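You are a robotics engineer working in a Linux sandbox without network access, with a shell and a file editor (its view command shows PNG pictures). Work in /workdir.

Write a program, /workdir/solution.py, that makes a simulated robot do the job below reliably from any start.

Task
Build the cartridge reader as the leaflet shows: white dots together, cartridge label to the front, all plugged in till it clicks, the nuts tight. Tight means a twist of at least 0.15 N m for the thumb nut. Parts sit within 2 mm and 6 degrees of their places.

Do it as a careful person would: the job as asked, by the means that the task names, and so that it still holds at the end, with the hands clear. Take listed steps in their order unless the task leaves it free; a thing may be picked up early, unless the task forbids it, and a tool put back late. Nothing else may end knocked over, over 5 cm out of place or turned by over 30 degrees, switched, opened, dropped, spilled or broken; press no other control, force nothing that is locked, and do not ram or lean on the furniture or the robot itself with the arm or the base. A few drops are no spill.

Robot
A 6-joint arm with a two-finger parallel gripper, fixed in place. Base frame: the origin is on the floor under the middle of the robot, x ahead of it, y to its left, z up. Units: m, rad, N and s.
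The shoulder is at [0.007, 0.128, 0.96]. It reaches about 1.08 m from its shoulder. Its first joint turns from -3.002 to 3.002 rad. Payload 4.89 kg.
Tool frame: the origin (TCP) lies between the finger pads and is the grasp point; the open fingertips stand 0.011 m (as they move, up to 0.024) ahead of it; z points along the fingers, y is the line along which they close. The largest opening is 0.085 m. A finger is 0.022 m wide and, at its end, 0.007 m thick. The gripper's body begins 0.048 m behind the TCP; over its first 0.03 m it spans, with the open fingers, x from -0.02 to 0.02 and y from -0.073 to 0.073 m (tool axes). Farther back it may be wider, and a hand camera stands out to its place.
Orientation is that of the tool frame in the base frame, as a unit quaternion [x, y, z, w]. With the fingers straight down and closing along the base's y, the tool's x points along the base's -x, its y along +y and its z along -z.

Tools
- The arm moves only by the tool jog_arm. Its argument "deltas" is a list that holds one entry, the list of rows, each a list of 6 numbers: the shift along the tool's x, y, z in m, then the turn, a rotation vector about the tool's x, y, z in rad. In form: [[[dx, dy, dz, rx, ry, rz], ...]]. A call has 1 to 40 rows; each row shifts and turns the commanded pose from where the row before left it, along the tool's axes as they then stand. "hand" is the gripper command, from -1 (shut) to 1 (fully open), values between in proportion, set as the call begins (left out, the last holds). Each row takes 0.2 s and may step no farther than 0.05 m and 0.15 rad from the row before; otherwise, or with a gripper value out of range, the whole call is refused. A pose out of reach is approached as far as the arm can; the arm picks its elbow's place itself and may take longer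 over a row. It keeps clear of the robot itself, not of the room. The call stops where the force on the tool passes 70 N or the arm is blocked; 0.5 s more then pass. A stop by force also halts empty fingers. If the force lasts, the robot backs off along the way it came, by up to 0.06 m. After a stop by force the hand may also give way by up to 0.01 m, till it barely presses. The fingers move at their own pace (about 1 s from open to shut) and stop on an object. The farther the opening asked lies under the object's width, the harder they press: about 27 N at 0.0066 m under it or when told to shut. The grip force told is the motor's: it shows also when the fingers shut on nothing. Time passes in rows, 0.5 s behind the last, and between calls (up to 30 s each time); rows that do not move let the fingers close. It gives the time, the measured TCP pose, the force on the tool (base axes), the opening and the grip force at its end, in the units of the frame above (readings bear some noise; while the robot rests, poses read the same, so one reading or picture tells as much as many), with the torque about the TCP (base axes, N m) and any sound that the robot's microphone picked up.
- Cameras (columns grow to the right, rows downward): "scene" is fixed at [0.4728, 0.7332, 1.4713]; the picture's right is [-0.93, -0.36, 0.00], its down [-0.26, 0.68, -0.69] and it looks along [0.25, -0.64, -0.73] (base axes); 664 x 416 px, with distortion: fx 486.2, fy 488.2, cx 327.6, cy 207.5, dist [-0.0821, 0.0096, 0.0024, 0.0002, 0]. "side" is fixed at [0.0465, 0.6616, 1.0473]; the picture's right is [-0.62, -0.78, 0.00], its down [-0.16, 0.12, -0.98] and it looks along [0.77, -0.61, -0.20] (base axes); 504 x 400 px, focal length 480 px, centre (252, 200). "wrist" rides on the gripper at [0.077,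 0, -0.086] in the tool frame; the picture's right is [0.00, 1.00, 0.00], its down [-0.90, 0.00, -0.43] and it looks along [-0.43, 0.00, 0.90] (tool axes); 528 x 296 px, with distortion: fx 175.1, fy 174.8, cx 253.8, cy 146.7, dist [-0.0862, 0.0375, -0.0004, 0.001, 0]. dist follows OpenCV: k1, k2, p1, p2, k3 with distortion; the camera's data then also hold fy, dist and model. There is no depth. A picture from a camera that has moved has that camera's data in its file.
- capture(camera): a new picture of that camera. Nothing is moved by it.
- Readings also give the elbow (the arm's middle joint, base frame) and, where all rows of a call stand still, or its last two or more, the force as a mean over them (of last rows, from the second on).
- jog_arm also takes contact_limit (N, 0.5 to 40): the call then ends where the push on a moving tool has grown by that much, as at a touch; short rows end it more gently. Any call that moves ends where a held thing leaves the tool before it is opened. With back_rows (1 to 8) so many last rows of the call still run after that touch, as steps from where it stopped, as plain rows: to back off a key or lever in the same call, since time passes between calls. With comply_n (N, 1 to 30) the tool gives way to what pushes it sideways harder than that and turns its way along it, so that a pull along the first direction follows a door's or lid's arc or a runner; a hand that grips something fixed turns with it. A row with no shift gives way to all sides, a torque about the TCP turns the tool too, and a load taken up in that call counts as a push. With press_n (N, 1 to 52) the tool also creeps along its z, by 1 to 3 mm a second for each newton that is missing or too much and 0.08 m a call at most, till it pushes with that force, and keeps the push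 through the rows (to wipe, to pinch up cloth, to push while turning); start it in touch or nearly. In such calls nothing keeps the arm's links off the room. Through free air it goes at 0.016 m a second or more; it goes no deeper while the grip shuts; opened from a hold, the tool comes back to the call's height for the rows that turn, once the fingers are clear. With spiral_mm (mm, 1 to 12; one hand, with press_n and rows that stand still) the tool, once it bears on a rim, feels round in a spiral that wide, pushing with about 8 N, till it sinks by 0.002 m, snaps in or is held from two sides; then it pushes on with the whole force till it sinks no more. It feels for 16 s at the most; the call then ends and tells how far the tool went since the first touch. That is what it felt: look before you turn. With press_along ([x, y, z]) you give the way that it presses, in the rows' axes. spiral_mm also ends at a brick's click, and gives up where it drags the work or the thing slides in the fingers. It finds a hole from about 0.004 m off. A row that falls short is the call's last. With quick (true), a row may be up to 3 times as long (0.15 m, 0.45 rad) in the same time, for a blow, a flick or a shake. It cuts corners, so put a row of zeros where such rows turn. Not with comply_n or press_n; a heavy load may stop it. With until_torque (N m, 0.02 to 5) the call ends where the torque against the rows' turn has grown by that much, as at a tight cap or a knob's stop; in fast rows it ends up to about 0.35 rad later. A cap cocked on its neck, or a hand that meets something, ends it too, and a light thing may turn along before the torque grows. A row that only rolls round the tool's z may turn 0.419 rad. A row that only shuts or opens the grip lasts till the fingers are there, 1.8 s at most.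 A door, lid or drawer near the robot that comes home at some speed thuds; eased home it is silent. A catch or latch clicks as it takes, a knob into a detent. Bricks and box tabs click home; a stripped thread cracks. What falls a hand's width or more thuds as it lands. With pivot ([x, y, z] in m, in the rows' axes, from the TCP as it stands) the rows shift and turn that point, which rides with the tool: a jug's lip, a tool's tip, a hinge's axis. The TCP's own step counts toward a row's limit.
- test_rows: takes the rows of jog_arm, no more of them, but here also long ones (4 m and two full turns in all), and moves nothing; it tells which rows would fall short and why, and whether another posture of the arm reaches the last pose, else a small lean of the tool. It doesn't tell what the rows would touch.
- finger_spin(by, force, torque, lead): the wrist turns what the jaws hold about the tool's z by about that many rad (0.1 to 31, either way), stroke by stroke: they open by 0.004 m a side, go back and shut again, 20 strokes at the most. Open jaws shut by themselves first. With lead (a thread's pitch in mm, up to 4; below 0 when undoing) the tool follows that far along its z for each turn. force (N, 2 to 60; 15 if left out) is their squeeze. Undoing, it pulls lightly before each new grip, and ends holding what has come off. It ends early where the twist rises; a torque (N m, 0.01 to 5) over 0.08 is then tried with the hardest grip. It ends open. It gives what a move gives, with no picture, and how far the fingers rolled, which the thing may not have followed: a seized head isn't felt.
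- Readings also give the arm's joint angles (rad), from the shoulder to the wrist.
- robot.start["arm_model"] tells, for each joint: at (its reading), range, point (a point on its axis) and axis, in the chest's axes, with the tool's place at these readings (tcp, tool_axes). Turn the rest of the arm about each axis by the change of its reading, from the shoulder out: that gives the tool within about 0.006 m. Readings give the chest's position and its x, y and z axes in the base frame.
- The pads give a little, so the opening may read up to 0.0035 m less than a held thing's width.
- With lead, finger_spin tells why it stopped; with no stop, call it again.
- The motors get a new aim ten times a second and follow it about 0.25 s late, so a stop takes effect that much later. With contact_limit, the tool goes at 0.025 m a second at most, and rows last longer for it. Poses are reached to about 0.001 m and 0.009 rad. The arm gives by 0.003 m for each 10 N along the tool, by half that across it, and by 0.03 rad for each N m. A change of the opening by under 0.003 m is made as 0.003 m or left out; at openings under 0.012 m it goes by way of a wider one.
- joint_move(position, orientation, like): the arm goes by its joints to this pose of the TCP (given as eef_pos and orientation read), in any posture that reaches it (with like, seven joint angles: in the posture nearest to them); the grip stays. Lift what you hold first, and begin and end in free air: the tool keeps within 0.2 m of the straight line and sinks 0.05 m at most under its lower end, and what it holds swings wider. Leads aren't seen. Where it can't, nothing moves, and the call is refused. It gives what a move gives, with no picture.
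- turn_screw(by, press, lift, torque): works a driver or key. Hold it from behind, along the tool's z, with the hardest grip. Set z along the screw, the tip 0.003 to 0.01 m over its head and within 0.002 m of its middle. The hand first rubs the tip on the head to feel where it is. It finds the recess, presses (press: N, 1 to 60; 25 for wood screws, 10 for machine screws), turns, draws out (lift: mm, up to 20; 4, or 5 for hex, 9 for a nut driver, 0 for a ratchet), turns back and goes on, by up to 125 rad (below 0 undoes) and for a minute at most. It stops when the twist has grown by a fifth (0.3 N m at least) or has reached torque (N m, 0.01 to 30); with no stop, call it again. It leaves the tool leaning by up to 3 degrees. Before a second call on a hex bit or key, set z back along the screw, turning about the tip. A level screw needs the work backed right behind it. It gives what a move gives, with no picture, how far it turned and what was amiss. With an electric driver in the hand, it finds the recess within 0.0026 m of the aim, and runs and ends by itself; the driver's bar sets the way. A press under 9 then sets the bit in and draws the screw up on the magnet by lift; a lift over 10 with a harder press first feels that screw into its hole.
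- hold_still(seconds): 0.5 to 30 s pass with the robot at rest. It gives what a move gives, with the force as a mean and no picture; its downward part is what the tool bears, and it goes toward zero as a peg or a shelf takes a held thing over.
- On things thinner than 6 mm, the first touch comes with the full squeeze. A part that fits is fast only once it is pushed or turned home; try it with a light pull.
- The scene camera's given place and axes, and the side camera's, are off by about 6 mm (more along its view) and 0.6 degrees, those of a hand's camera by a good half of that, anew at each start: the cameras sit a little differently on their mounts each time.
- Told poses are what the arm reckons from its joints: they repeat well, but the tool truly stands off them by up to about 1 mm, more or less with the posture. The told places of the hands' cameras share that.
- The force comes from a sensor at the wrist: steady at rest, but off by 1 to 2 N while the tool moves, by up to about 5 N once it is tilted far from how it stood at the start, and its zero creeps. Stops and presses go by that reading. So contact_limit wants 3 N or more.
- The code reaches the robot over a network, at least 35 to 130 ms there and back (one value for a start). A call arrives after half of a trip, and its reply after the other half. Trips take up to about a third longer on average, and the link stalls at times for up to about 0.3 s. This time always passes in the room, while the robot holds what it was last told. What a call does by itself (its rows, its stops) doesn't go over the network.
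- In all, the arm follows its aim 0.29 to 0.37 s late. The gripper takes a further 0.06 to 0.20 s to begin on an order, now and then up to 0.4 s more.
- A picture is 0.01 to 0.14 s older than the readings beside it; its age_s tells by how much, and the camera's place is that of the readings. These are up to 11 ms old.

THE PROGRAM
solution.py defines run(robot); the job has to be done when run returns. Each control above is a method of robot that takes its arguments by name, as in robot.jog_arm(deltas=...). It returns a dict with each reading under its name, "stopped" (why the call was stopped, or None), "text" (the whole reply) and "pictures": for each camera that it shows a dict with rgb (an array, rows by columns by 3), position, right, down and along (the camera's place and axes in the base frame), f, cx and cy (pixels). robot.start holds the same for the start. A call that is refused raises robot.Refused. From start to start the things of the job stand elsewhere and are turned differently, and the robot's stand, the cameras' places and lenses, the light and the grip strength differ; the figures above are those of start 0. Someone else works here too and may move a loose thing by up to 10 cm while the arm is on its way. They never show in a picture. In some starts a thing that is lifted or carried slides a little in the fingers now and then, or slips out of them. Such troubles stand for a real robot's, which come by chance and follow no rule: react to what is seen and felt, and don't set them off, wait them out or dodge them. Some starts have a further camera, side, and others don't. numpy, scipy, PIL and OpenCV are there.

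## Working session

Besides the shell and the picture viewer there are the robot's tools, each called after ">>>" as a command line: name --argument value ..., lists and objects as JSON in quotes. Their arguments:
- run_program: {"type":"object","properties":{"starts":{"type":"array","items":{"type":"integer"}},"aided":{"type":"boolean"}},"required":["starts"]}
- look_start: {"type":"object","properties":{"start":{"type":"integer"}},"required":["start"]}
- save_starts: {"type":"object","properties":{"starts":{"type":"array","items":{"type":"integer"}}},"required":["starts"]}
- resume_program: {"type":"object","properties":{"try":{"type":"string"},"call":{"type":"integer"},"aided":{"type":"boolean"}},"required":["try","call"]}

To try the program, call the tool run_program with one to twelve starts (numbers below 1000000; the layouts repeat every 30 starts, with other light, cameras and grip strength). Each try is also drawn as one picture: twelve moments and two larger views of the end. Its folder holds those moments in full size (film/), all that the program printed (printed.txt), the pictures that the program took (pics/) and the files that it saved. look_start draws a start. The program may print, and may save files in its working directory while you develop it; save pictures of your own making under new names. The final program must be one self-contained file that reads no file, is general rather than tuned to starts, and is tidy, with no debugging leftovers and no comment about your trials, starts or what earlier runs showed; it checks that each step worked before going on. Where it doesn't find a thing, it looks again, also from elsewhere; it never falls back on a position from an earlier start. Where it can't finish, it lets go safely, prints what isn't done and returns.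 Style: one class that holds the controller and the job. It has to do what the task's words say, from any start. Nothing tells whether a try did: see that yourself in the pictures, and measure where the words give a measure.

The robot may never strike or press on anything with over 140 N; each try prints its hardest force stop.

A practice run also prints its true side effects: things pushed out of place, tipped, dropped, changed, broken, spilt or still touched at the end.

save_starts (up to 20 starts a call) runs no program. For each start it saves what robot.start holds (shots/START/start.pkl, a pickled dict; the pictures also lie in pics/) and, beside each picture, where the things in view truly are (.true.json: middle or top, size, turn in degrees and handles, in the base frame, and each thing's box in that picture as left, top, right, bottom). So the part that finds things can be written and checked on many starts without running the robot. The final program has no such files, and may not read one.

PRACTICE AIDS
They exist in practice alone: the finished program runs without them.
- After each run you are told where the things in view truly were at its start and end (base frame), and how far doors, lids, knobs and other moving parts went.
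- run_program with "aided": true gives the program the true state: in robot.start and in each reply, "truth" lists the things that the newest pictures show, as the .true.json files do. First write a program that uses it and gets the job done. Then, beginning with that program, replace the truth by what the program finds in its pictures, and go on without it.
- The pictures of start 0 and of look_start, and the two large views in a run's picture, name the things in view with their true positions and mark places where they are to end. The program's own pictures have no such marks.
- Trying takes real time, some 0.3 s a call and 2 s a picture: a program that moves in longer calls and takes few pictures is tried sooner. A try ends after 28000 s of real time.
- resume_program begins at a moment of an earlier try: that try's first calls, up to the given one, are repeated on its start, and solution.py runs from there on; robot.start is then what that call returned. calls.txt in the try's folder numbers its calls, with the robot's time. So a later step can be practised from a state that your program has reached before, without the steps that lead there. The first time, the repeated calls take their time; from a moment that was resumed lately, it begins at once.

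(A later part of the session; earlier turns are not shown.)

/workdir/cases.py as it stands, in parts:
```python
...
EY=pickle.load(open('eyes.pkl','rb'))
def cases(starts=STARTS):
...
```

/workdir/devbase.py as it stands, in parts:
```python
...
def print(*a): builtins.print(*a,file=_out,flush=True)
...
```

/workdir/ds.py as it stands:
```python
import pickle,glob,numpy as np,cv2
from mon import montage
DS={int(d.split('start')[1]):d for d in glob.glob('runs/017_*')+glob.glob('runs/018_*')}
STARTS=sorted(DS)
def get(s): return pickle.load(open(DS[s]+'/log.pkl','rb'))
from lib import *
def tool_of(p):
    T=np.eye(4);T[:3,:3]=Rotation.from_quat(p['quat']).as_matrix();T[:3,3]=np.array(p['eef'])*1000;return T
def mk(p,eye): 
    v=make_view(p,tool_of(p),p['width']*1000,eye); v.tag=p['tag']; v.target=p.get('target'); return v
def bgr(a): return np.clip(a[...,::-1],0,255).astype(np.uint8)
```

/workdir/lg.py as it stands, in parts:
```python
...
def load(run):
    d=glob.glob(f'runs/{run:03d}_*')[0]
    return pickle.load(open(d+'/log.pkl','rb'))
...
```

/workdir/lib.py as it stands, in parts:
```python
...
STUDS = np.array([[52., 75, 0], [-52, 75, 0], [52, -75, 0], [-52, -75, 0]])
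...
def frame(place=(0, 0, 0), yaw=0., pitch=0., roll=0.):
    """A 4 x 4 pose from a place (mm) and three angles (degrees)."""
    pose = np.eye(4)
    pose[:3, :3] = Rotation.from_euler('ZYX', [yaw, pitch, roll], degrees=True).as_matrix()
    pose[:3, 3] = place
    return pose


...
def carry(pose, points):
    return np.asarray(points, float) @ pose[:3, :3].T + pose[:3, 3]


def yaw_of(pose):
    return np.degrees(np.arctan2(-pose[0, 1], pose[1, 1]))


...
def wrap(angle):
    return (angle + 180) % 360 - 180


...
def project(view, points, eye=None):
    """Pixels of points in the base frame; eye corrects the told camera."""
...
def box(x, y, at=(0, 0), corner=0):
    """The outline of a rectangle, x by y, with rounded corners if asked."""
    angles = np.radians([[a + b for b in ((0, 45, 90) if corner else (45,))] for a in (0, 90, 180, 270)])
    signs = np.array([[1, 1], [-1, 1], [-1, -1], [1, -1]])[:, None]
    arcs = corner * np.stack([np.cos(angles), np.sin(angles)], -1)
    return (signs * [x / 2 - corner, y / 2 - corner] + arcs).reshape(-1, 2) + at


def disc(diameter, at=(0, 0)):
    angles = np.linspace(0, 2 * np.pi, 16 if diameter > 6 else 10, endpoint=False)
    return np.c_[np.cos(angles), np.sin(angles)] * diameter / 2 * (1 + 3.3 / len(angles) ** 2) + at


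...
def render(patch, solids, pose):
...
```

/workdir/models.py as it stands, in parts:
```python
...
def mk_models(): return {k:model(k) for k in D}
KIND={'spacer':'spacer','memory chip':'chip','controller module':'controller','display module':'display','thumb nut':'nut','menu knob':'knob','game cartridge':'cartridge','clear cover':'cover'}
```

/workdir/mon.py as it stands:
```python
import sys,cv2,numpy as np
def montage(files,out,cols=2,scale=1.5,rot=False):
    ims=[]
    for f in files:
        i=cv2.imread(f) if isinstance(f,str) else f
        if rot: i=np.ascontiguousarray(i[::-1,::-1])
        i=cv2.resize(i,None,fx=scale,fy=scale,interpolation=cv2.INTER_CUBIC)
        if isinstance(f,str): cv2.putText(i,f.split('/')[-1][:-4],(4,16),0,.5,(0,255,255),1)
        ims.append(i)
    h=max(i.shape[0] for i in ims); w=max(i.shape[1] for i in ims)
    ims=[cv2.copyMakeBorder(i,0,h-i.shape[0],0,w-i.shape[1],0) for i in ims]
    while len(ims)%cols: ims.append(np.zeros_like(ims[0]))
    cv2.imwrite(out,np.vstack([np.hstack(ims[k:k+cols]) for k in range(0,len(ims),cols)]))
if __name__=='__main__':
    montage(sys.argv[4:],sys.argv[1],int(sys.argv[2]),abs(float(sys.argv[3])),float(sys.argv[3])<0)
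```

View /workdir/v/a.png

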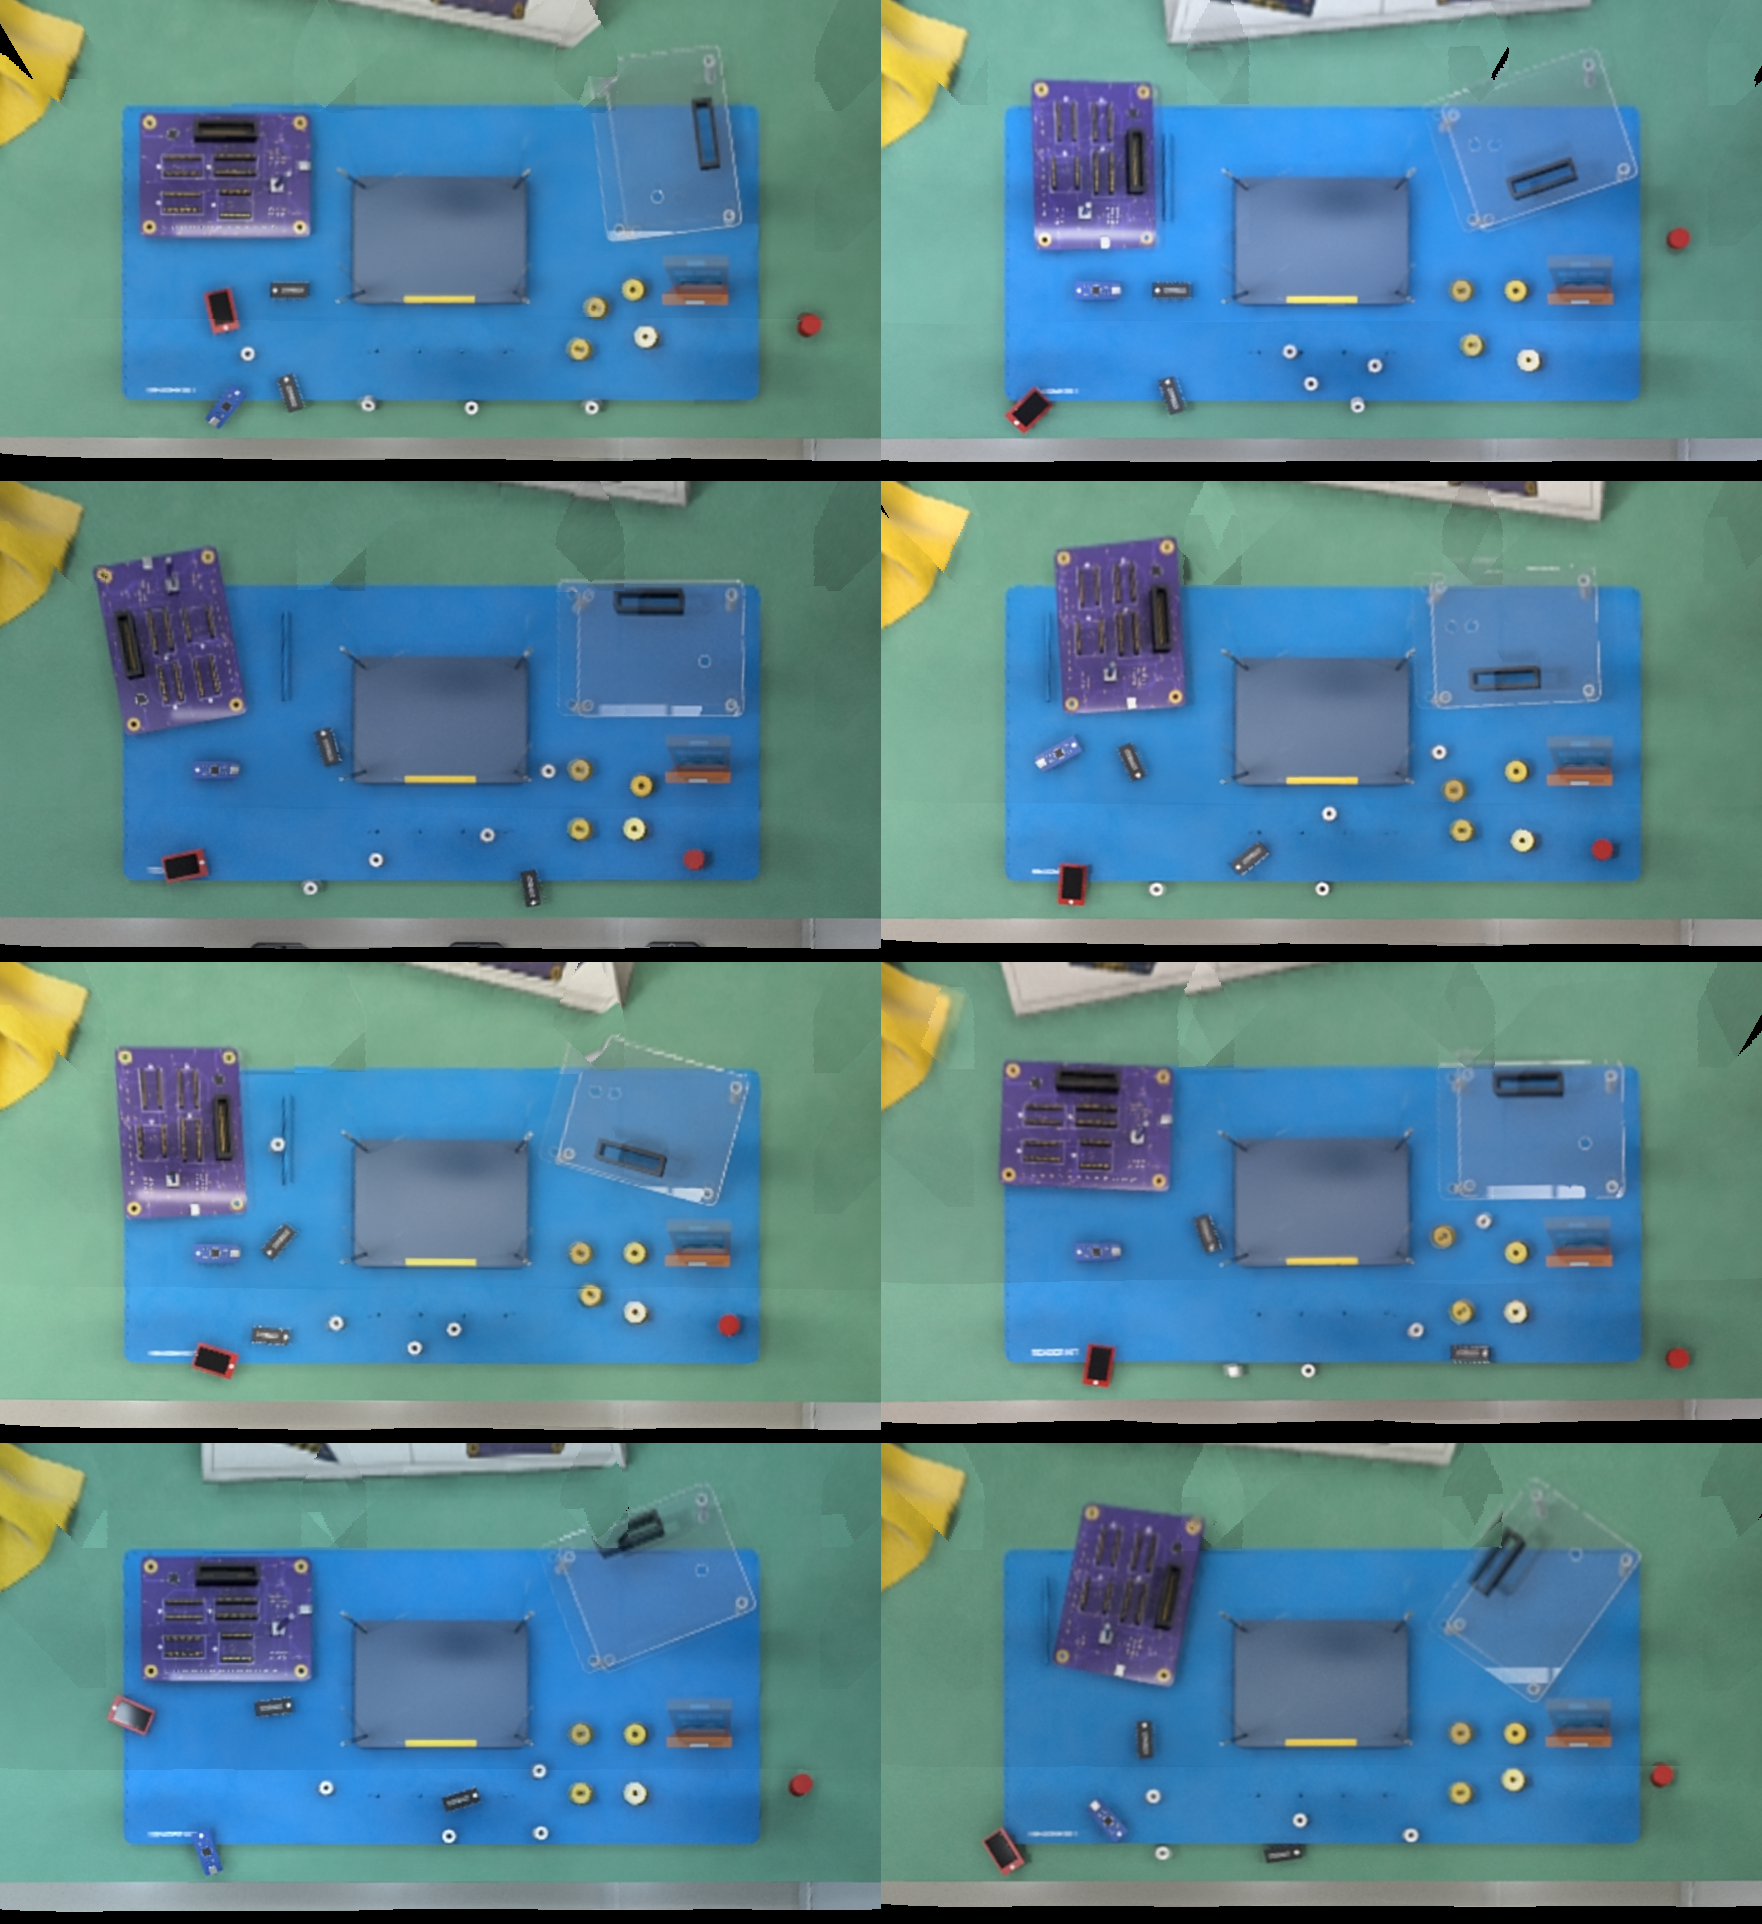

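View /workdir/v/b.png

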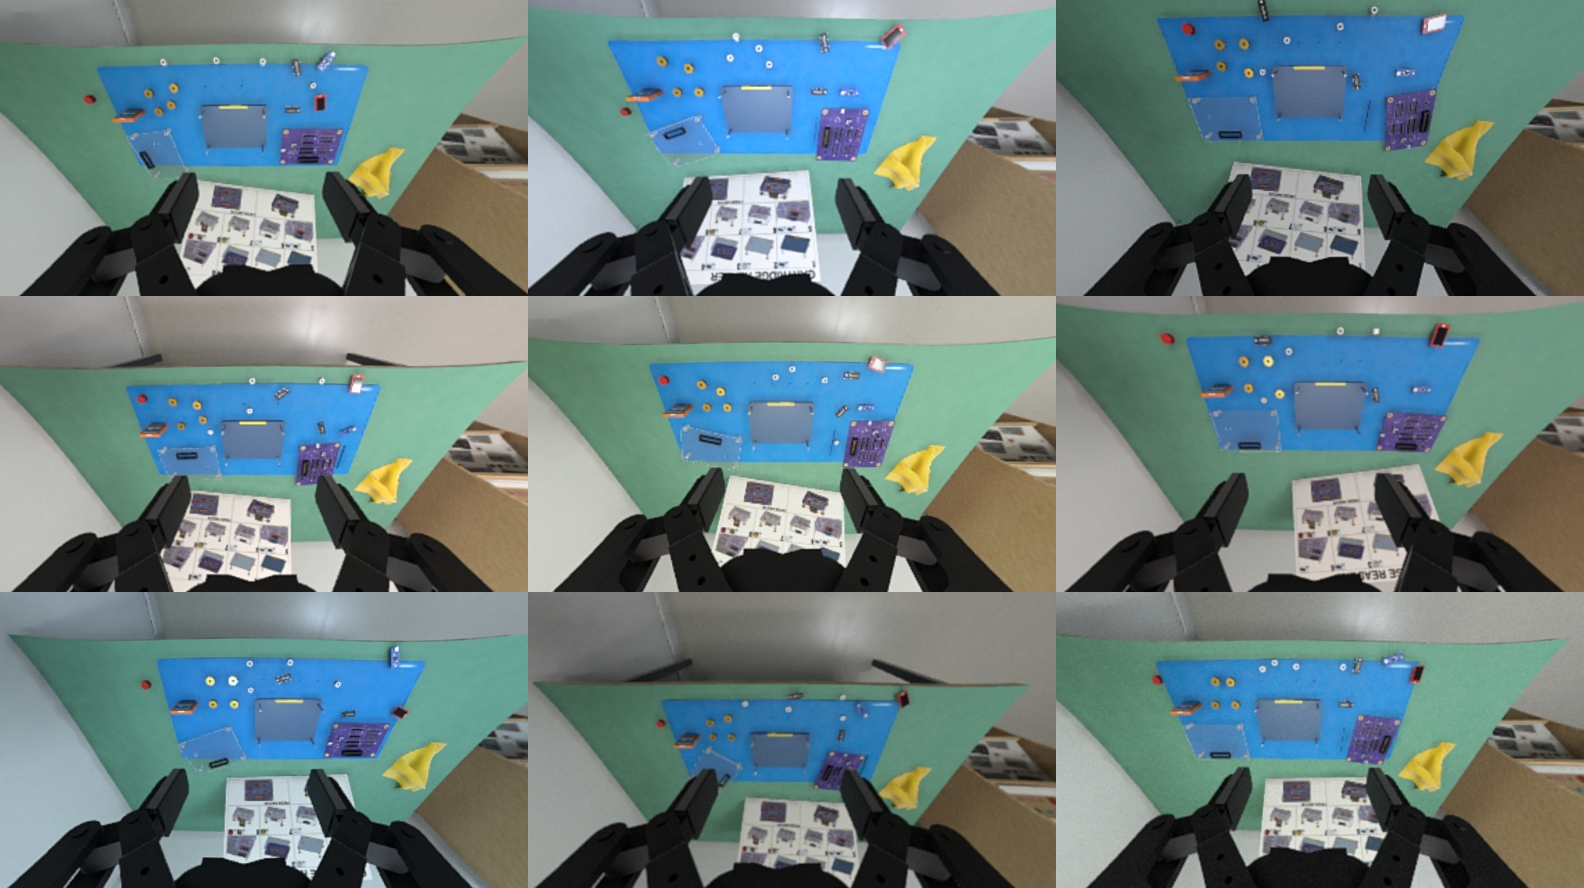

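```bash
cd /workdir && export OPENBLAS_NUM_THREADS=1 && cat > t7.py <<'E'
from cases import *
import collections
M=mk_models(); np.set_printoptions(linewidth=200,suppress=True,precision=2)
def hsv(a): return cv2.cvtColor(np.float32(a).reshape(-1,1,3),cv2.COLOR_RGB2HSV).reshape(np.shape(a))
def grounds(v):
    p=v.rgb[v.free>0][::7]; h=hsv(p)
    m=(h[:,0]>190)&(h[:,0]<225)&(h[:,1]>.55); t=(h[:,0]>100)&(h[:,0]<175)&(h[:,1]>.18)
    return np.median(p[m],0),np.median(p[t],0)
for s in STARTS:
    V=[mk(p,EY[s][0]) for p in get(s)[::4]]; g=np.array([grounds(v) for v in V]); print(s,g.mean(0).round(),g[:,0].std(0).round(),hsv(g.mean(0)).ravel()) if 0 else print(s,g.mean(0).round().ravel(),g.std(0).round().ravel(),hsv(g.mean(0)).ravel())
C=collections.defaultdict(list)
for c in cases():
    r=fit(c.views,M[c.kind],c.pose,[3,3,3,15,15,0 if c.kind in('spacer','nut','knob') else 5])
    for p,v in zip(r.patches,c.views):
        k=205/grounds(v)[0][2]; sh=render(p,M[c.kind],r.pose)
        for i in range(2,len(sh),2):
            if (sh[i]>.9).sum()>2: C[c.kind,i//2-1].append(hsv(np.median(p.rgb[:,sh[i]>.9],1)*k))
for k in sorted(C):
    a=np.array(C[k]); a[:,0]=(a[:,0]+30)%360-30; print(k,len(a),*[np.percentile(a[:,j],[2,15,50,85,98]).round(2 if j==1 else 0) for j in range(3)])
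E
python t7.py
```

```text
1 [ 48. 125. 184. 100. 147. 125.] [ 5.  6.  8. 11. 15. 14.] [206.1    0.74 184.25 151.94   0.32 146.58]
2 [ 56. 142. 222. 108. 162. 150.] [ 6.  7. 12. 16. 22. 22.] [209.04   0.75 222.08 166.2    0.34 162.17]
3 [ 42. 108. 167.  84. 125. 109.] [ 6.  5.  8. 10. 14. 13.] [208.4    0.75 167.42 156.32   0.33 124.92]
5 [ 54. 133. 198. 111. 157. 134.] [ 7. 11. 15. 14. 19. 18.] [206.82   0.73 197.67 149.84   0.29 157.25]
6 [ 58. 143. 203. 114. 160. 133.] [ 8. 14. 18. 11. 13. 12.] [204.78   0.71 202.92 145.46   0.29 159.5 ]
7 [ 51. 126. 186. 101. 141. 120.] [ 6.  9. 13. 11. 15. 14.] [206.97   0.73 186.25 148.15   0.29 141.25]
8 [ 47. 127. 200.  91. 146. 133.] [ 7.  8. 11. 10. 15. 14.] [208.4    0.77 199.75 165.64   0.38 146.08]
9 [ 45. 117. 172.  92. 136. 114.] [ 5.  7.  9.  9. 13. 12.] [206.21   0.74 172.46 150.8    0.32 135.67]
14 [ 53. 134. 195. 105. 155. 131.] [ 7. 12. 15.  8. 11. 11.] [205.6    0.73 195.33 151.04   0.32 155.33]
16 [ 50. 126. 188. 100. 151. 128.] [ 8.  9. 12. 12. 17. 15.] [207.     0.73 188.08 153.02   0.33 150.83]
17 [ 53. 126. 187. 102. 141. 119.] [ 7. 14. 20. 12. 16. 14.] [207.41   0.72 187.33 146.39   0.28 140.83]
18 [ 48. 118. 184.  96. 137. 121.] [ 6.  8. 11. 10. 14. 13.] [209.23   0.74 183.71 157.39   0.29 136.58]
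20 [ 49. 128. 197.  99. 153. 136.] [ 8.  7. 10. 12. 17. 16.] [207.83   0.75 196.75 161.49   0.35 152.54]
23 [ 49. 126. 189. 100. 149. 128.] [ 6. 10. 13. 10. 14. 13.] [206.96   0.74 189.25 154.49   0.33 148.67]
26 [ 51. 126. 188. 103. 151. 130.] [ 9. 12. 14. 10. 14. 13.] [207.     0.73 187.5  153.84   0.32 150.92]
27 [ 49. 123. 182.  96. 141. 120.] [ 6. 12. 17. 13. 17. 16.] [206.65   0.73 181.83 152.53   0.32 140.83]
('base', 0) 48 [212. 213. 214. 218. 220.] [0.26 0.31 0.37 0.41 0.45] [148. 150. 152. 157. 158.]
('base', 1) 48 [44. 45. 49. 52. 56.] [0.5  0.56 0.61 0.66 0.68] [209. 229. 242. 258. 269.]
('cartridge', 0) 48 [20. 22. 24. 25. 26.] [0.61 0.65 0.68 0.74 0.76] [195. 210. 228. 239. 250.]
('cartridge', 1) 48 [12. 20. 26. 31. 41.] [0.08 0.13 0.2  0.25 0.29] [230. 245. 265. 275. 289.]
('chip', 0) 33 [156. 184. 211. 214. 217.] [0.06 0.22 0.35 0.41 0.48] [ 76.  89. 143. 167. 189.]
('chip', 1) 48 [  0. 203. 216. 239. 287.] [0.02 0.05 0.1  0.2  0.27] [ 47.  60.  77.  95. 111.]
('chip', 2) 48 [-21.  25. 201. 228. 324.] [0.01 0.02 0.04 0.1  0.15] [100. 122. 148. 163. 170.]
('chip', 3) 48 [ -2.   6. 184. 220. 301.] [0.   0.01 0.02 0.04 0.09] [183. 210. 238. 253. 270.]
('controller', 1) 48 [218. 219. 221. 223. 225.] [0.35 0.49 0.55 0.61 0.68] [154. 168. 180. 201. 232.]
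('controller', 2) 48 [169. 204. 219. 224. 240.] [0.01 0.07 0.13 0.19 0.21] [228. 250. 265. 283. 306.]
('controller', 3) 48 [212. 217. 226. 247. 287.] [0.05 0.08 0.14 0.22 0.3 ] [ 66.  73.  83. 100. 125.]
('controller', 4) 48 [ -1. 190. 213. 236. 319.] [0.   0.02 0.05 0.12 0.21] [142. 179. 232. 275. 299.]
('cover', 0) 48 [193. 208. 211. 221. 233.] [0.09 0.14 0.24 0.3  0.37] [ 54.  63.  71.  89. 115.]
('cover', 1) 48 [171. 207. 209. 211. 213.] [0.29 0.55 0.7  0.76 0.78] [110. 125. 144. 160. 171.]
('display', 1) 48 [-12.  -8.  -3.   1.   2.] [0.3  0.36 0.49 0.56 0.69] [121. 142. 161. 188. 207.]
('display', 2) 48 [-24.  -8.   1.   6.  29.] [0.04 0.09 0.14 0.18 0.2 ] [193. 222. 259. 278. 298.]
('display', 3) 48 [-21. 105. 254. 300. 311.] [0.01 0.04 0.08 0.18 0.23] [ 19.  30.  39. 183. 263.]
('knob', 0) 48 [-7. -2.  0.  2.  2.] [0.41 0.46 0.65 0.67 0.71] [158. 173. 190. 209. 224.]
('nut', 0) 48 [40. 42. 46. 60. 87.] [0.02 0.1  0.55 0.61 0.63] [167. 179. 256. 300. 314.]
('nut', 1) 19 [ 21.  24.  38.  60. 206.] [0.15 0.32 0.44 0.82 0.98] [ 19.  21.  32.  71. 165.]
('spacer', 0) 96 [-23. 170. 202. 219. 274.] [0.01 0.02 0.05 0.09 0.15] [203. 218. 241. 267. 275.]
('spacer', 1) 34 [ 13. 180. 213. 219. 272.] [0.02 0.04 0.2  0.49 0.67] [ 34.  42.  55. 108. 279.]
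```

```bash
cd /workdir && export OPENBLAS_NUM_THREADS=1 && cat > lib2.py <<'E'
from lib import *
MODELS = dict(
    base=[(box(126, 172, corner=6), 0, 10, 'slate'), (box(6.4, 70.4, (-59, 0)), 10, 10, 'gold')],
    spacer=[(disc(13.2), 0, 9.8, 'white'), (disc(5.4), 9.8, 0, None)],
    board=[(box(124, 170), 7, 8.6, 'purple'), (box(17, 62, (40, 0)), 8.6, 20.6, 'dark')]
    + [(disc(13.2, stud[:2]), 8.6, 8.6, 'brass') for stud in STUDS],
    chip=[(box(16, 35), 0, 5.3, None), (box(13.4, 36.2), 4.8, 8.2, 'dark'),
          (box(4.7, 21, (0, -3.2)), 8.2, 8.2, None), (disc(4.4, (0, 14.3)), 8.2, 8.2, 'white')],
    display=[(box(25.6, 32.3), 4.5, 8.2, None), (box(27.3, 42), 8.2, 9.6, 'red'),
             (disc(4.3, (0, 17.4)), 9.6, 9.6, 'white'), (box(19.4, 32.7, (0, -2.8)), 9.6, 12.3, 'grey')],
    controller=[(box(18, 41), 1, 8.2, None), (box(18, 44.5), 8.2, 9.8, 'navy'),
                (disc(4.4, (0, 17.9)), 9.8, 9.8, 'white'), (box(8.2, 8.2, (0, .9)), 9.8, 10.3, 'dark'),
                (box(7, 8.6, (0, -18.5)), 9.8, 12.4, 'grey')],
    cover=[(box(18.6, 61.4), 25, 33.6, 'dark'), (box(11.4, 54.2), 33.6, 25.5, 'open')],
    nut=[(disc(21.3), 3.8, 11.8, 'brass'), (disc(5.5), 11.8, 2, None)],
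    cartridge=[(box(8.7, 51.5), 5.5, 58, 'orange'), (box(2.8, 14.2, (-2.3, 0)), 58, 58, 'white')],
    knob=[(disc(19.7), 0, 14.5, 'red')])
ROUND = ('spacer', 'nut', 'knob')


def shades(rgb):
    """Masks of the colours that tell the things apart."""
    hue, strength, value = cv2.split(cv2.cvtColor(cv2.GaussianBlur(rgb, (0, 0), .6), cv2.COLOR_RGB2HSV))

    def tint(low, high, least):
        return ((hue - low) % 360 < high - low) & (strength > least) & (value > 60)

    found = dict(
        mat=tint(190, 214.5, .5), table=tint(125, 190, .17), navy=tint(214.5, 245, .3), purple=tint(240, 300, .2),
        red=tint(-22, 12, .25), orange=tint(13, 33, .45), gold=tint(34, 68, .35), grey=strength * value < 55,
        white=(strength < .3) & (value > 160), dark=(value < 125) & (strength * value < 55),
        slate=tint(200, 235, .15) & (strength < .55))
    found['ground'] = found['mat'] | found['table']
    found['open'] = ~found['dark']
    found['brass'] = tint(30, 90, .12) | found['white'] & (value > 215)
    return found


def shade_plans(views, names, pose, half, step):
    """Top views of some colours' masks on the xy plane of pose, each place taken from the nearest views."""
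    n = np.round(np.broadcast_to(half, 2) / step).astype(int)
    x, y = np.mgrid[-n[0]:n[0] + 1, -n[1]:n[1] + 1] * step
    points = carry(pose, np.stack([x, y, 0 * x], -1))
    sums, total = np.zeros((len(names), *x.shape)), 1e-40
    for view in views:
        pixels = project(view, points).astype(np.float32)
        weight = cv2.remap(view.free, pixels, None, cv2.INTER_NEAREST) * ((points - view.told[:3, 3]) ** 2).sum(-1) ** -4.
        sums += [cv2.remap(np.float32(view.shades[name]), pixels, None, cv2.INTER_LINEAR) * weight for name in names]
        total += weight
    return np.float32(sums / total)


def search(views, kind, middle, half, step=1.25):
    """Places around middle that look like that kind of thing: (score, pose), best first."""
    solids = MODELS[kind]
    first = next(solid for solid in solids if solid[3])
    size = np.hypot(*first[0].T).max() + 7
    names = [*sorted({solid[3] for solid in solids if solid[3]}), 'open' if kind in ('cover', 'cartridge') else 'ground']
    n = round(size / step)
    plans = shade_plans(views, names, frame([*middle[:2], middle[2] + first[2]]), np.add(half, n * step), step)
    yaws = [0] if kind in ROUND else np.arange(0, 360, 10 if size < 50 else 5)
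    scores = []
    for yaw in yaws:
        labels = np.zeros((2 * n + 1, 2 * n + 1), np.uint8)
        for outline, _, _, name in solids:
            pixels = outline @ frame(yaw=yaw)[1::-1, :2].T / step + n
            cv2.fillConvexPoly(labels, (pixels * 16).round().astype(np.int32), names.index(name) + 1 if name else 99, shift=4)
        away = cv2.distanceTransform(np.uint8(labels == 0), cv2.DIST_L2, 3) * step
        labels[(away > 2.5) & (away < 6.5)] = len(names)
        scores.append(np.prod([
            cv2.matchTemplate(plan, np.float32(labels == k) / (labels == k).sum(), cv2.TM_CCORR) + .03
            for k, plan in enumerate(plans, 1)], 0) ** (1 / len(plans)))
    best = np.max(scores, 0)
    peaks = []
    while len(peaks) < 8 and best.max() > .3:
        i, j = np.unravel_index(best.argmax(), best.shape)
        place = middle + np.r_[(np.array([i, j]) - np.array(best.shape) // 2) * step, 0]
        peaks.append((float(best[i, j]), frame(place, yaws[np.argmax([score[i, j] for score in scores])])))
        cv2.circle(best, (int(j), int(i)), round(size / step * .7), 0, -1)
    return peaks


def colour_balance(view):
    """The gains that give the mat and the table their usual colours."""
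    found = shades(view.rgb)
    return np.float32([150, 275, 318]) / sum(np.median(view.rgb[found[name] & (view.free > 0)], 0) for name in ('mat', 'table'))
E
cat > t8.py <<'E'
from ds import *
from lib2 import *
from models import KIND
import time,collections
EY=pickle.load(open('eyes.pkl','rb')); KIND['reader board']='board'
np.set_printoptions(linewidth=200,suppress=True,precision=2)
R=collections.defaultdict(list);T=collections.Counter()
for s in STARTS:
    L=get(s); V=[mk(p,np.zeros(9)) for p in L[:7]]; b=L[0]['base']*1000
    g=colour_balance(V[0])
    for v in V: v.rgb=v.rgb*g; v.shades=shades(v.rgb)
    t=time.process_time(); P=search(V[:1],'base',np.array([730.,90,744]),(250,300),3.); T['base']+=time.process_time()-t
    R['base'].append((P[0][0],P[1][0] if len(P)>1 else 0,np.linalg.norm(P[0][1][:2,3]-b[:2]),abs(wrap(yaw_of(P[0][1]))),s))
    for v in V: v.eye=EY[s][0]
    for name,k in KIND.items():
        U=[u for u in L[0]['all'] if name in u['name']]
        t=time.process_time(); P=search(V[1:],k,b+[-10,0,0],(210,440),2.5 if k=='board' else 1.25); T[k]+=time.process_time()-t
        used=set()
        for u in U:
            c=np.array(u['centre'][:2])*1000+(frame(yaw=u['yaw']+90)[:2,0]*40 if k=='cover' else 0)
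            d=[np.linalg.norm(p[:2,3]-c) for _,p in P]+[1e3]; i=int(np.argmin(d))
            if d[i]>12: print('missed',s,k,round(d[i])); continue
            used.add(i); R[k].append([P[i][0],0,d[i],0 if k in ROUND else abs(wrap(yaw_of(P[i][1])-u['yaw']-90)),s])
        f=[(round(P[i][0],2),(P[i][1][:2,3]-b[:2]).round()) for i in range(len(P)) if i not in used]
        if f: R[k][-1][1]=f[0][0]
        if f and f[0][0]>.55: print('false',s,k,f[:2])
for k in R:
    a=np.array(R[k]); print(k,'true low',np.sort(a[:,0])[:4],'med %.2f'%np.median(a[:,0]),'false',np.sort(a[:,1])[-3:],'dist',a[:,2].max().round(1),'yaw',np.sort(a[:,3])[-3:],'%.2fs'%(T[k]/16))
E
python t8.py
```

```text
Traceback (most recent call last):
  File "/workdir/t8.py", line 12, in <module>
    t=time.process_time(); P=search(V[:1],'base',np.array([730.,90,744]),(250,300),3.); T['base']+=time.process_time()-t
                             ~~~~~~^^^^^^^^^^^^^^^^^^^^^^^^^^^^^^^^^^^^^^^^^^^^^^^^^^^
  File "/workdir/lib2.py", line 71, in search
    cv2.matchTemplate(plan, np.float32(labels == k) / (labels == k).sum(), cv2.TM_CCORR) + .03
    ~~~~~~~~~~~~~~~~~^^^^^^^^^^^^^^^^^^^^^^^^^^^^^^^^^^^^^^^^^^^^^^^^^^^^^^^^^^^^^^^^^^^
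cv2.error: OpenCV(4.12.0) /io/opencv/modules/imgproc/src/templmatch.cpp:1168: error: (-215:Assertion failed) (depth == CV_8U || depth == CV_32F) && type == _templ.type() && _img.dims() <= 2 in function 'matchTemplate'
```

```bash
cd /workdir && export OPENBLAS_NUM_THREADS=1 && sed -i 's|np.float32(labels == k) / (labels == k).sum(), cv2.TM_CCORR) + .03|np.float32(labels == k), cv2.TM_CCORR) / np.count_nonzero(labels == k) + .03|' lib2.py && python t8.py
```

```text
false 1 spacer [(0.64, array([   8., -181.])), (0.62, array([ -95., -201.]))]
false 1 chip [(0.74, array([-168.,  -41.])), (0.73, array([-168., -141.]))]
false 1 nut [(0.65, array([200., 356.])), (0.58, array([124., 402.]))]
false 1 cover [(0.75, array([-154., -288.])), (0.75, array([-171.,  -68.]))]
false 2 spacer [(0.62, array([-119., -202.])), (0.57, array([-116., -212.]))]
false 2 chip [(0.8, array([-168.,  -26.])), (0.78, array([-168.,  -54.]))]
false 2 controller [(0.57, array([ 29., 279.])), (0.49, array([-166.,  295.]))]
false 2 display [(0.57, array([-192.,  318.])), (0.49, array([-169.,  316.]))]
missed 2 nut 58
false 2 nut [(0.66, array([146., 372.])), (0.59, array([122., 400.]))]
false 2 cover [(0.74, array([-170.,  235.])), (0.74, array([-154.,  196.]))]
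false 3 spacer [(0.66, array([  11., -254.])), (0.66, array([  14., -292.]))]
false 3 chip [(0.7, array([ 125., -234.])), (0.63, array([ 125., -212.]))]
false 3 nut [(0.62, array([154., 375.])), (0.61, array([200., 358.]))]
false 3 cover [(0.74, array([-152., -288.])), (0.71, array([ -51., -256.]))]
false 5 spacer [(0.6, array([-120., -196.])), (0.59, array([-201.,  295.]))]
false 5 chip [(0.76, array([-168.,  -11.])), (0.72, array([-165.,   10.]))]
false 5 nut [(0.7, array([200., 355.])), (0.64, array([150., 369.]))]
false 5 cover [(0.75, array([-170.,   36.])), (0.75, array([-172.,  -41.]))]
false 6 spacer [(0.67, array([   8., -255.])), (0.65, array([   9., -245.]))]
false 6 chip [(0.67, array([ 191., -146.])), (0.67, array([ 200., -190.]))]
false 6 display [(0.62, array([-170.,  192.])), (0.43, array([-181.,  212.]))]
false 6 nut [(0.66, array([200., 355.])), (0.63, array([154., 370.]))]
false 6 cover [(0.76, array([-155., -288.])), (0.75, array([-155.,   -9.]))]
false 7 spacer [(0.77, array([  10., -256.])), (0.7, array([  10., -206.]))]
false 7 chip [(0.71, array([ 125., -232.])), (0.7, array([-168.,   -5.]))]
false 7 nut [(0.68, array([198., 359.])), (0.66, array([  10., -252.]))]
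missed 7 cover 259
false 7 cover [(0.76, array([-154., -211.])), (0.76, array([-154., -288.]))]
false 8 spacer [(0.65, array([ 150., -129.])), (0.64, array([-202.,  422.]))]
false 8 chip [(0.7, array([198.,  79.])), (0.62, array([-36., 302.]))]
false 8 controller [(0.56, array([-162.,  254.])), (0.54, array([ 24., 290.]))]
false 8 display [(0.62, array([-19., 341.])), (0.51, array([-52., 328.]))]
false 8 nut [(0.65, array([151., 372.])), (0.59, array([200., 358.]))]
missed 8 cover 159
false 8 cover [(0.76, array([-155., -286.])), (0.73, array([178., 344.]))]
missed 9 spacer 183
missed 9 spacer 331
missed 9 spacer 205
missed 9 spacer 389
false 9 spacer [(1.03, array([-98., 350.])), (1.03, array([-69., 438.]))]
false 9 chip [(0.72, array([158., 105.])), (0.69, array([-162.,  334.]))]
false 9 display [(0.62, array([-174.,  341.])), (0.6, array([-168.,  291.]))]
false 9 nut [(0.69, array([200., 359.])), (0.64, array([151., 371.]))]
false 9 knob [(0.56, array([-179.,  304.])), (0.5, array([ -81., -340.]))]
false 9 cover [(0.71, array([ -52., -255.])), (0.71, array([-138., -325.]))]
false 14 spacer [(0.67, array([   9., -252.])), (0.67, array([ 141., -134.]))]
false 14 chip [(0.64, array([-126.,  324.])), (0.64, array([-158.,  -15.]))]
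false 14 nut [(0.67, array([200., 359.])), (0.63, array([152., 374.]))]
false 14 cover [(0.75, array([-172., -255.])), (0.74, array([181.,  45.]))]
false 16 spacer [(0.72, array([  10., -256.])), (0.71, array([182., 282.]))]
false 16 chip [(0.74, array([-168.,  -29.])), (0.72, array([-168.,  -58.]))]
false 16 display [(0.57, array([-158.,  341.])), (0.52, array([-172.,  304.]))]
false 16 nut [(0.65, array([200., 355.])), (0.64, array([156., 370.]))]
false 16 cover [(0.75, array([-171.,    2.])), (0.74, array([196., -10.]))]
false 17 spacer [(0.78, array([  10., -255.])), (0.69, array([  10., -171.]))]
false 17 chip [(0.69, array([-159., -132.])), (0.64, array([199., -20.]))]
false 17 controller [(0.59, array([ 56., 136.])), (0.56, array([ 92., 136.]))]
false 17 display [(0.57, array([-175.,  225.])), (0.4, array([200., 281.]))]
false 17 nut [(0.67, array([200., 359.])), (0.64, array([  10., -250.]))]
false 17 cover [(0.74, array([169.,  32.])), (0.73, array([-155.,   18.]))]
false 18 spacer [(0.72, array([   8., -258.])), (0.68, array([   6., -246.]))]
false 18 chip [(0.74, array([-166., -105.])), (0.72, array([-168., -125.]))]
false 18 nut [(0.69, array([196., 358.])), (0.66, array([148., 370.]))]
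false 18 knob [(0.56, array([ -81., -375.])), (0.51, array([-105., -368.]))]
missed 18 cover 163
false 18 cover [(0.74, array([-172.,  -65.])), (0.74, array([-156.,   50.]))]
false 20 spacer [(0.69, array([200., 248.])), (0.65, array([-199.,  359.]))]
false 20 chip [(0.69, array([-166.,  -18.])), (0.67, array([200., 134.]))]
false 20 nut [(0.63, array([151., 374.])), (0.62, array([200., 355.]))]
false 20 cover [(0.76, array([-154., -286.])), (0.74, array([-170.,  -39.]))]
false 23 spacer [(0.64, array([   2., -245.])), (0.61, array([-106., -191.]))]
false 23 chip [(0.77, array([-169.,   40.])), (0.68, array([-168.,   65.]))]
false 23 controller [(0.57, array([ 92., 136.])), (0.56, array([ 56., 136.]))]
false 23 display [(0.59, array([-166.,  205.])), (0.42, array([-174.,   38.]))]
false 23 nut [(0.65, array([152., 375.])), (0.61, array([200., 359.]))]
false 23 cover [(0.74, array([189., 110.])), (0.73, array([-171., -216.]))]
false 26 spacer [(0.71, array([   9., -255.])), (0.65, array([   9., -185.]))]
false 26 chip [(0.67, array([ 124., -236.])), (0.65, array([-159.,  -94.]))]
false 26 nut [(0.69, array([200., 356.])), (0.64, array([151., 370.]))]
missed 26 cover 162
false 26 cover [(0.77, array([-155., -289.])), (0.74, array([-171.,    4.]))]
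false 27 spacer [(0.75, array([  10., -252.])), (0.7, array([  10., -241.]))]
false 27 chip [(0.66, array([-156.,  -35.])), (0.61, array([-156.,   -8.]))]
false 27 nut [(0.66, array([200., 359.])), (0.63, array([158., 372.]))]
false 27 cover [(0.74, array([-66.,  -1.])), (0.73, array([-154., -286.]))]
base true low [0.36 0.41 0.41 0.41] med 0.44 false [0.43 0.44 0.44] dist 266.3 yaw [ 90.  95. 100.] 0.14s
spacer true low [0.72 0.79 0.79 0.79] med 0.88 false [0.77 0.78 1.03] dist 2.6 yaw [0. 0. 0.] 0.13s
chip true low [0.65 0.65 0.66 0.66] med 0.71 false [0.76 0.77 0.8 ] dist 2.2 yaw [5. 6. 9.] 0.45s
controller true low [0.56 0.63 0.65 0.65] med 0.69 false [0.57 0.57 0.59] dist 3.1 yaw [4. 4. 5.] 0.65s
display true low [0.69 0.7  0.71 0.72] med 0.79 false [0.62 0.62 0.62] dist 3.8 yaw [ 6.  6. 11.] 0.56s
nut true low [0.75 0.77 0.8  0.8 ] med 0.92 false [0.69 0.69 0.7 ] dist 3.2 yaw [0. 0. 0.] 0.14s
knob true low [0.87 0.88 0.88 0.89] med 0.90 false [0.55 0.56 0.56] dist 4.7 yaw [0. 0. 0.] 0.14s
cartridge true low [0.62 0.64 0.65 0.68] med 0.71 false [0.36 0.37 0.38] dist 2.2 yaw [0. 0. 0.] 0.45s
cover true low [0.69 0.71 0.73 0.73] med 0.76 false [0.76 0.76 0.77] dist 2.3 yaw [178. 178. 179.] 0.47s
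board true low [0.71 0.73 0.75 0.78] med 0.79 false [0.47 0.47 0.49] dist 7.1 yaw [3. 3. 4.] 0.54s
```

```bash
cd /workdir && export OPENBLAS_NUM_THREADS=1 && python - <<'E'
s=open('lib2.py').read()
old=s[s.index("    found = dict(\n"):s.index("def shade_plans")]
new='''    mat, table = tint(190, 214.5, .5), tint(125, 190, .17)
    grey = (strength * value < 55) & ~table
    dark, brass = grey & (value < 125), tint(30, 90, .12) | grey & (value > 215)
    return dict(
        mat=mat, table=table, ground=mat | table, grey=grey, dark=dark, open=~dark, brass=brass, hole=~brass,
        white=(strength < .33) & (value > 140) & ~table, slate=tint(200, 235, .15) & ~mat, navy=tint(214.5, 245, .3),
        purple=tint(240, 300, .2), red=tint(-22, 12, .25), orange=tint(13, 33, .45))


'''
s=s.replace(old,new).replace("10, 10, 'gold')","10, 10, None)").replace("(disc(5.5), 11.8, 2, None)","(disc(5.5), 11.8, 2, 'hole')")
old=s[s.index("        scores.append(np.prod(["):s.index("    best = np.max")]
new='''        masks = [np.float32(labels == k + 1) for k in range(len(names))]
        scores.append(np.prod([
            (cv2.matchTemplate(plan, mask / mask.sum(), cv2.TM_CCORR) + .02) ** min(1, mask.sum() * step ** 2 / 70)
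            for plan, mask in zip(plans, masks)], 0))
'''
s=s.replace(old,new).replace("best.max() > .3","best.max() > .15")
open('lib2.py','w').write(s)
s=open('t8.py').read()
s=s.replace("f[0][0]>.55","f[0][0]>.45").replace("abs(wrap(yaw_of(P[0][1])))","abs(wrap(2*yaw_of(P[0][1])))/2")
open('t8.py','w').write(s)
E
python t8.py
```

```text
false 1 spacer [(0.48, array([ 178., -269.])), (0.47, array([   8., -181.]))]
missed 2 nut 54
false 3 spacer [(0.51, array([  14., -292.])), (0.47, array([ 122., -291.]))]
false 6 spacer [(0.46, array([   8., -252.])), (0.43, array([   9., -242.]))]
false 7 spacer [(0.63, array([  10., -256.])), (0.49, array([  10., -242.]))]
false 9 spacer [(0.65, array([ 184., -216.])), (0.59, array([ 174., -219.]))]
missed 9 nut 12
false 16 spacer [(0.55, array([  10., -256.])), (0.52, array([181., 282.]))]
missed 16 nut 55
missed 16 nut 62
false 17 spacer [(0.6, array([  10., -255.])), (0.47, array([  10., -171.]))]
false 18 spacer [(0.51, array([   6., -258.])), (0.45, array([   6., -225.]))]
false 20 spacer [(0.52, array([199., 248.])), (0.47, array([  14., -291.]))]
false 23 spacer [(0.53, array([   2., -245.])), (0.4, array([ 158., -285.]))]
false 26 spacer [(0.51, array([   9., -255.])), (0.5, array([  11., -294.]))]
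missed 26 nut 12
false 27 spacer [(0.56, array([  10., -252.])), (0.49, array([  12., -292.]))]
base true low [0.87 0.88 0.88 0.88] med 0.90 false [0.43 0.43 0.44] dist 11.0 yaw [0. 0. 0.] 0.09s
spacer true low [0.6  0.66 0.68 0.7 ] med 0.84 false [0.6  0.63 0.65] dist 2.9 yaw [0. 0. 0.] 0.13s
chip true low [0.55 0.58 0.58 0.58] med 0.66 false [0.37 0.37 0.38] dist 2.7 yaw [5. 5. 6.] 0.39s
controller true low [0.19 0.19 0.19 0.22] med 0.26 false [0. 0. 0.] dist 1.9 yaw [4. 4. 5.] 0.57s
display true low [0.24 0.39 0.43 0.45] med 0.50 false [0. 0. 0.] dist 2.8 yaw [5. 6. 6.] 0.49s
nut true low [0.23 0.24 0.24 0.24] med 0.35 false [0.29 0.29 0.29] dist 11.8 yaw [0. 0. 0.] 0.14s
knob true low [0.74 0.76 0.76 0.78] med 0.79 false [0.3 0.3 0.3] dist 4.7 yaw [0. 0. 0.] 0.14s
cartridge true low [0.34 0.35 0.37 0.38] med 0.43 false [0. 0. 0.] dist 2.4 yaw [0. 0. 0.] 0.40s
cover true low [0.31 0.34 0.35 0.36] med 0.39 false [0.37 0.37 0.39] dist 4.4 yaw [178. 178. 179.] 0.40s
board true low [0.24 0.27 0.3  0.34] med 0.37 false [0. 0. 0.] dist 7.1 yaw [3. 3. 4.] 0.50s
```

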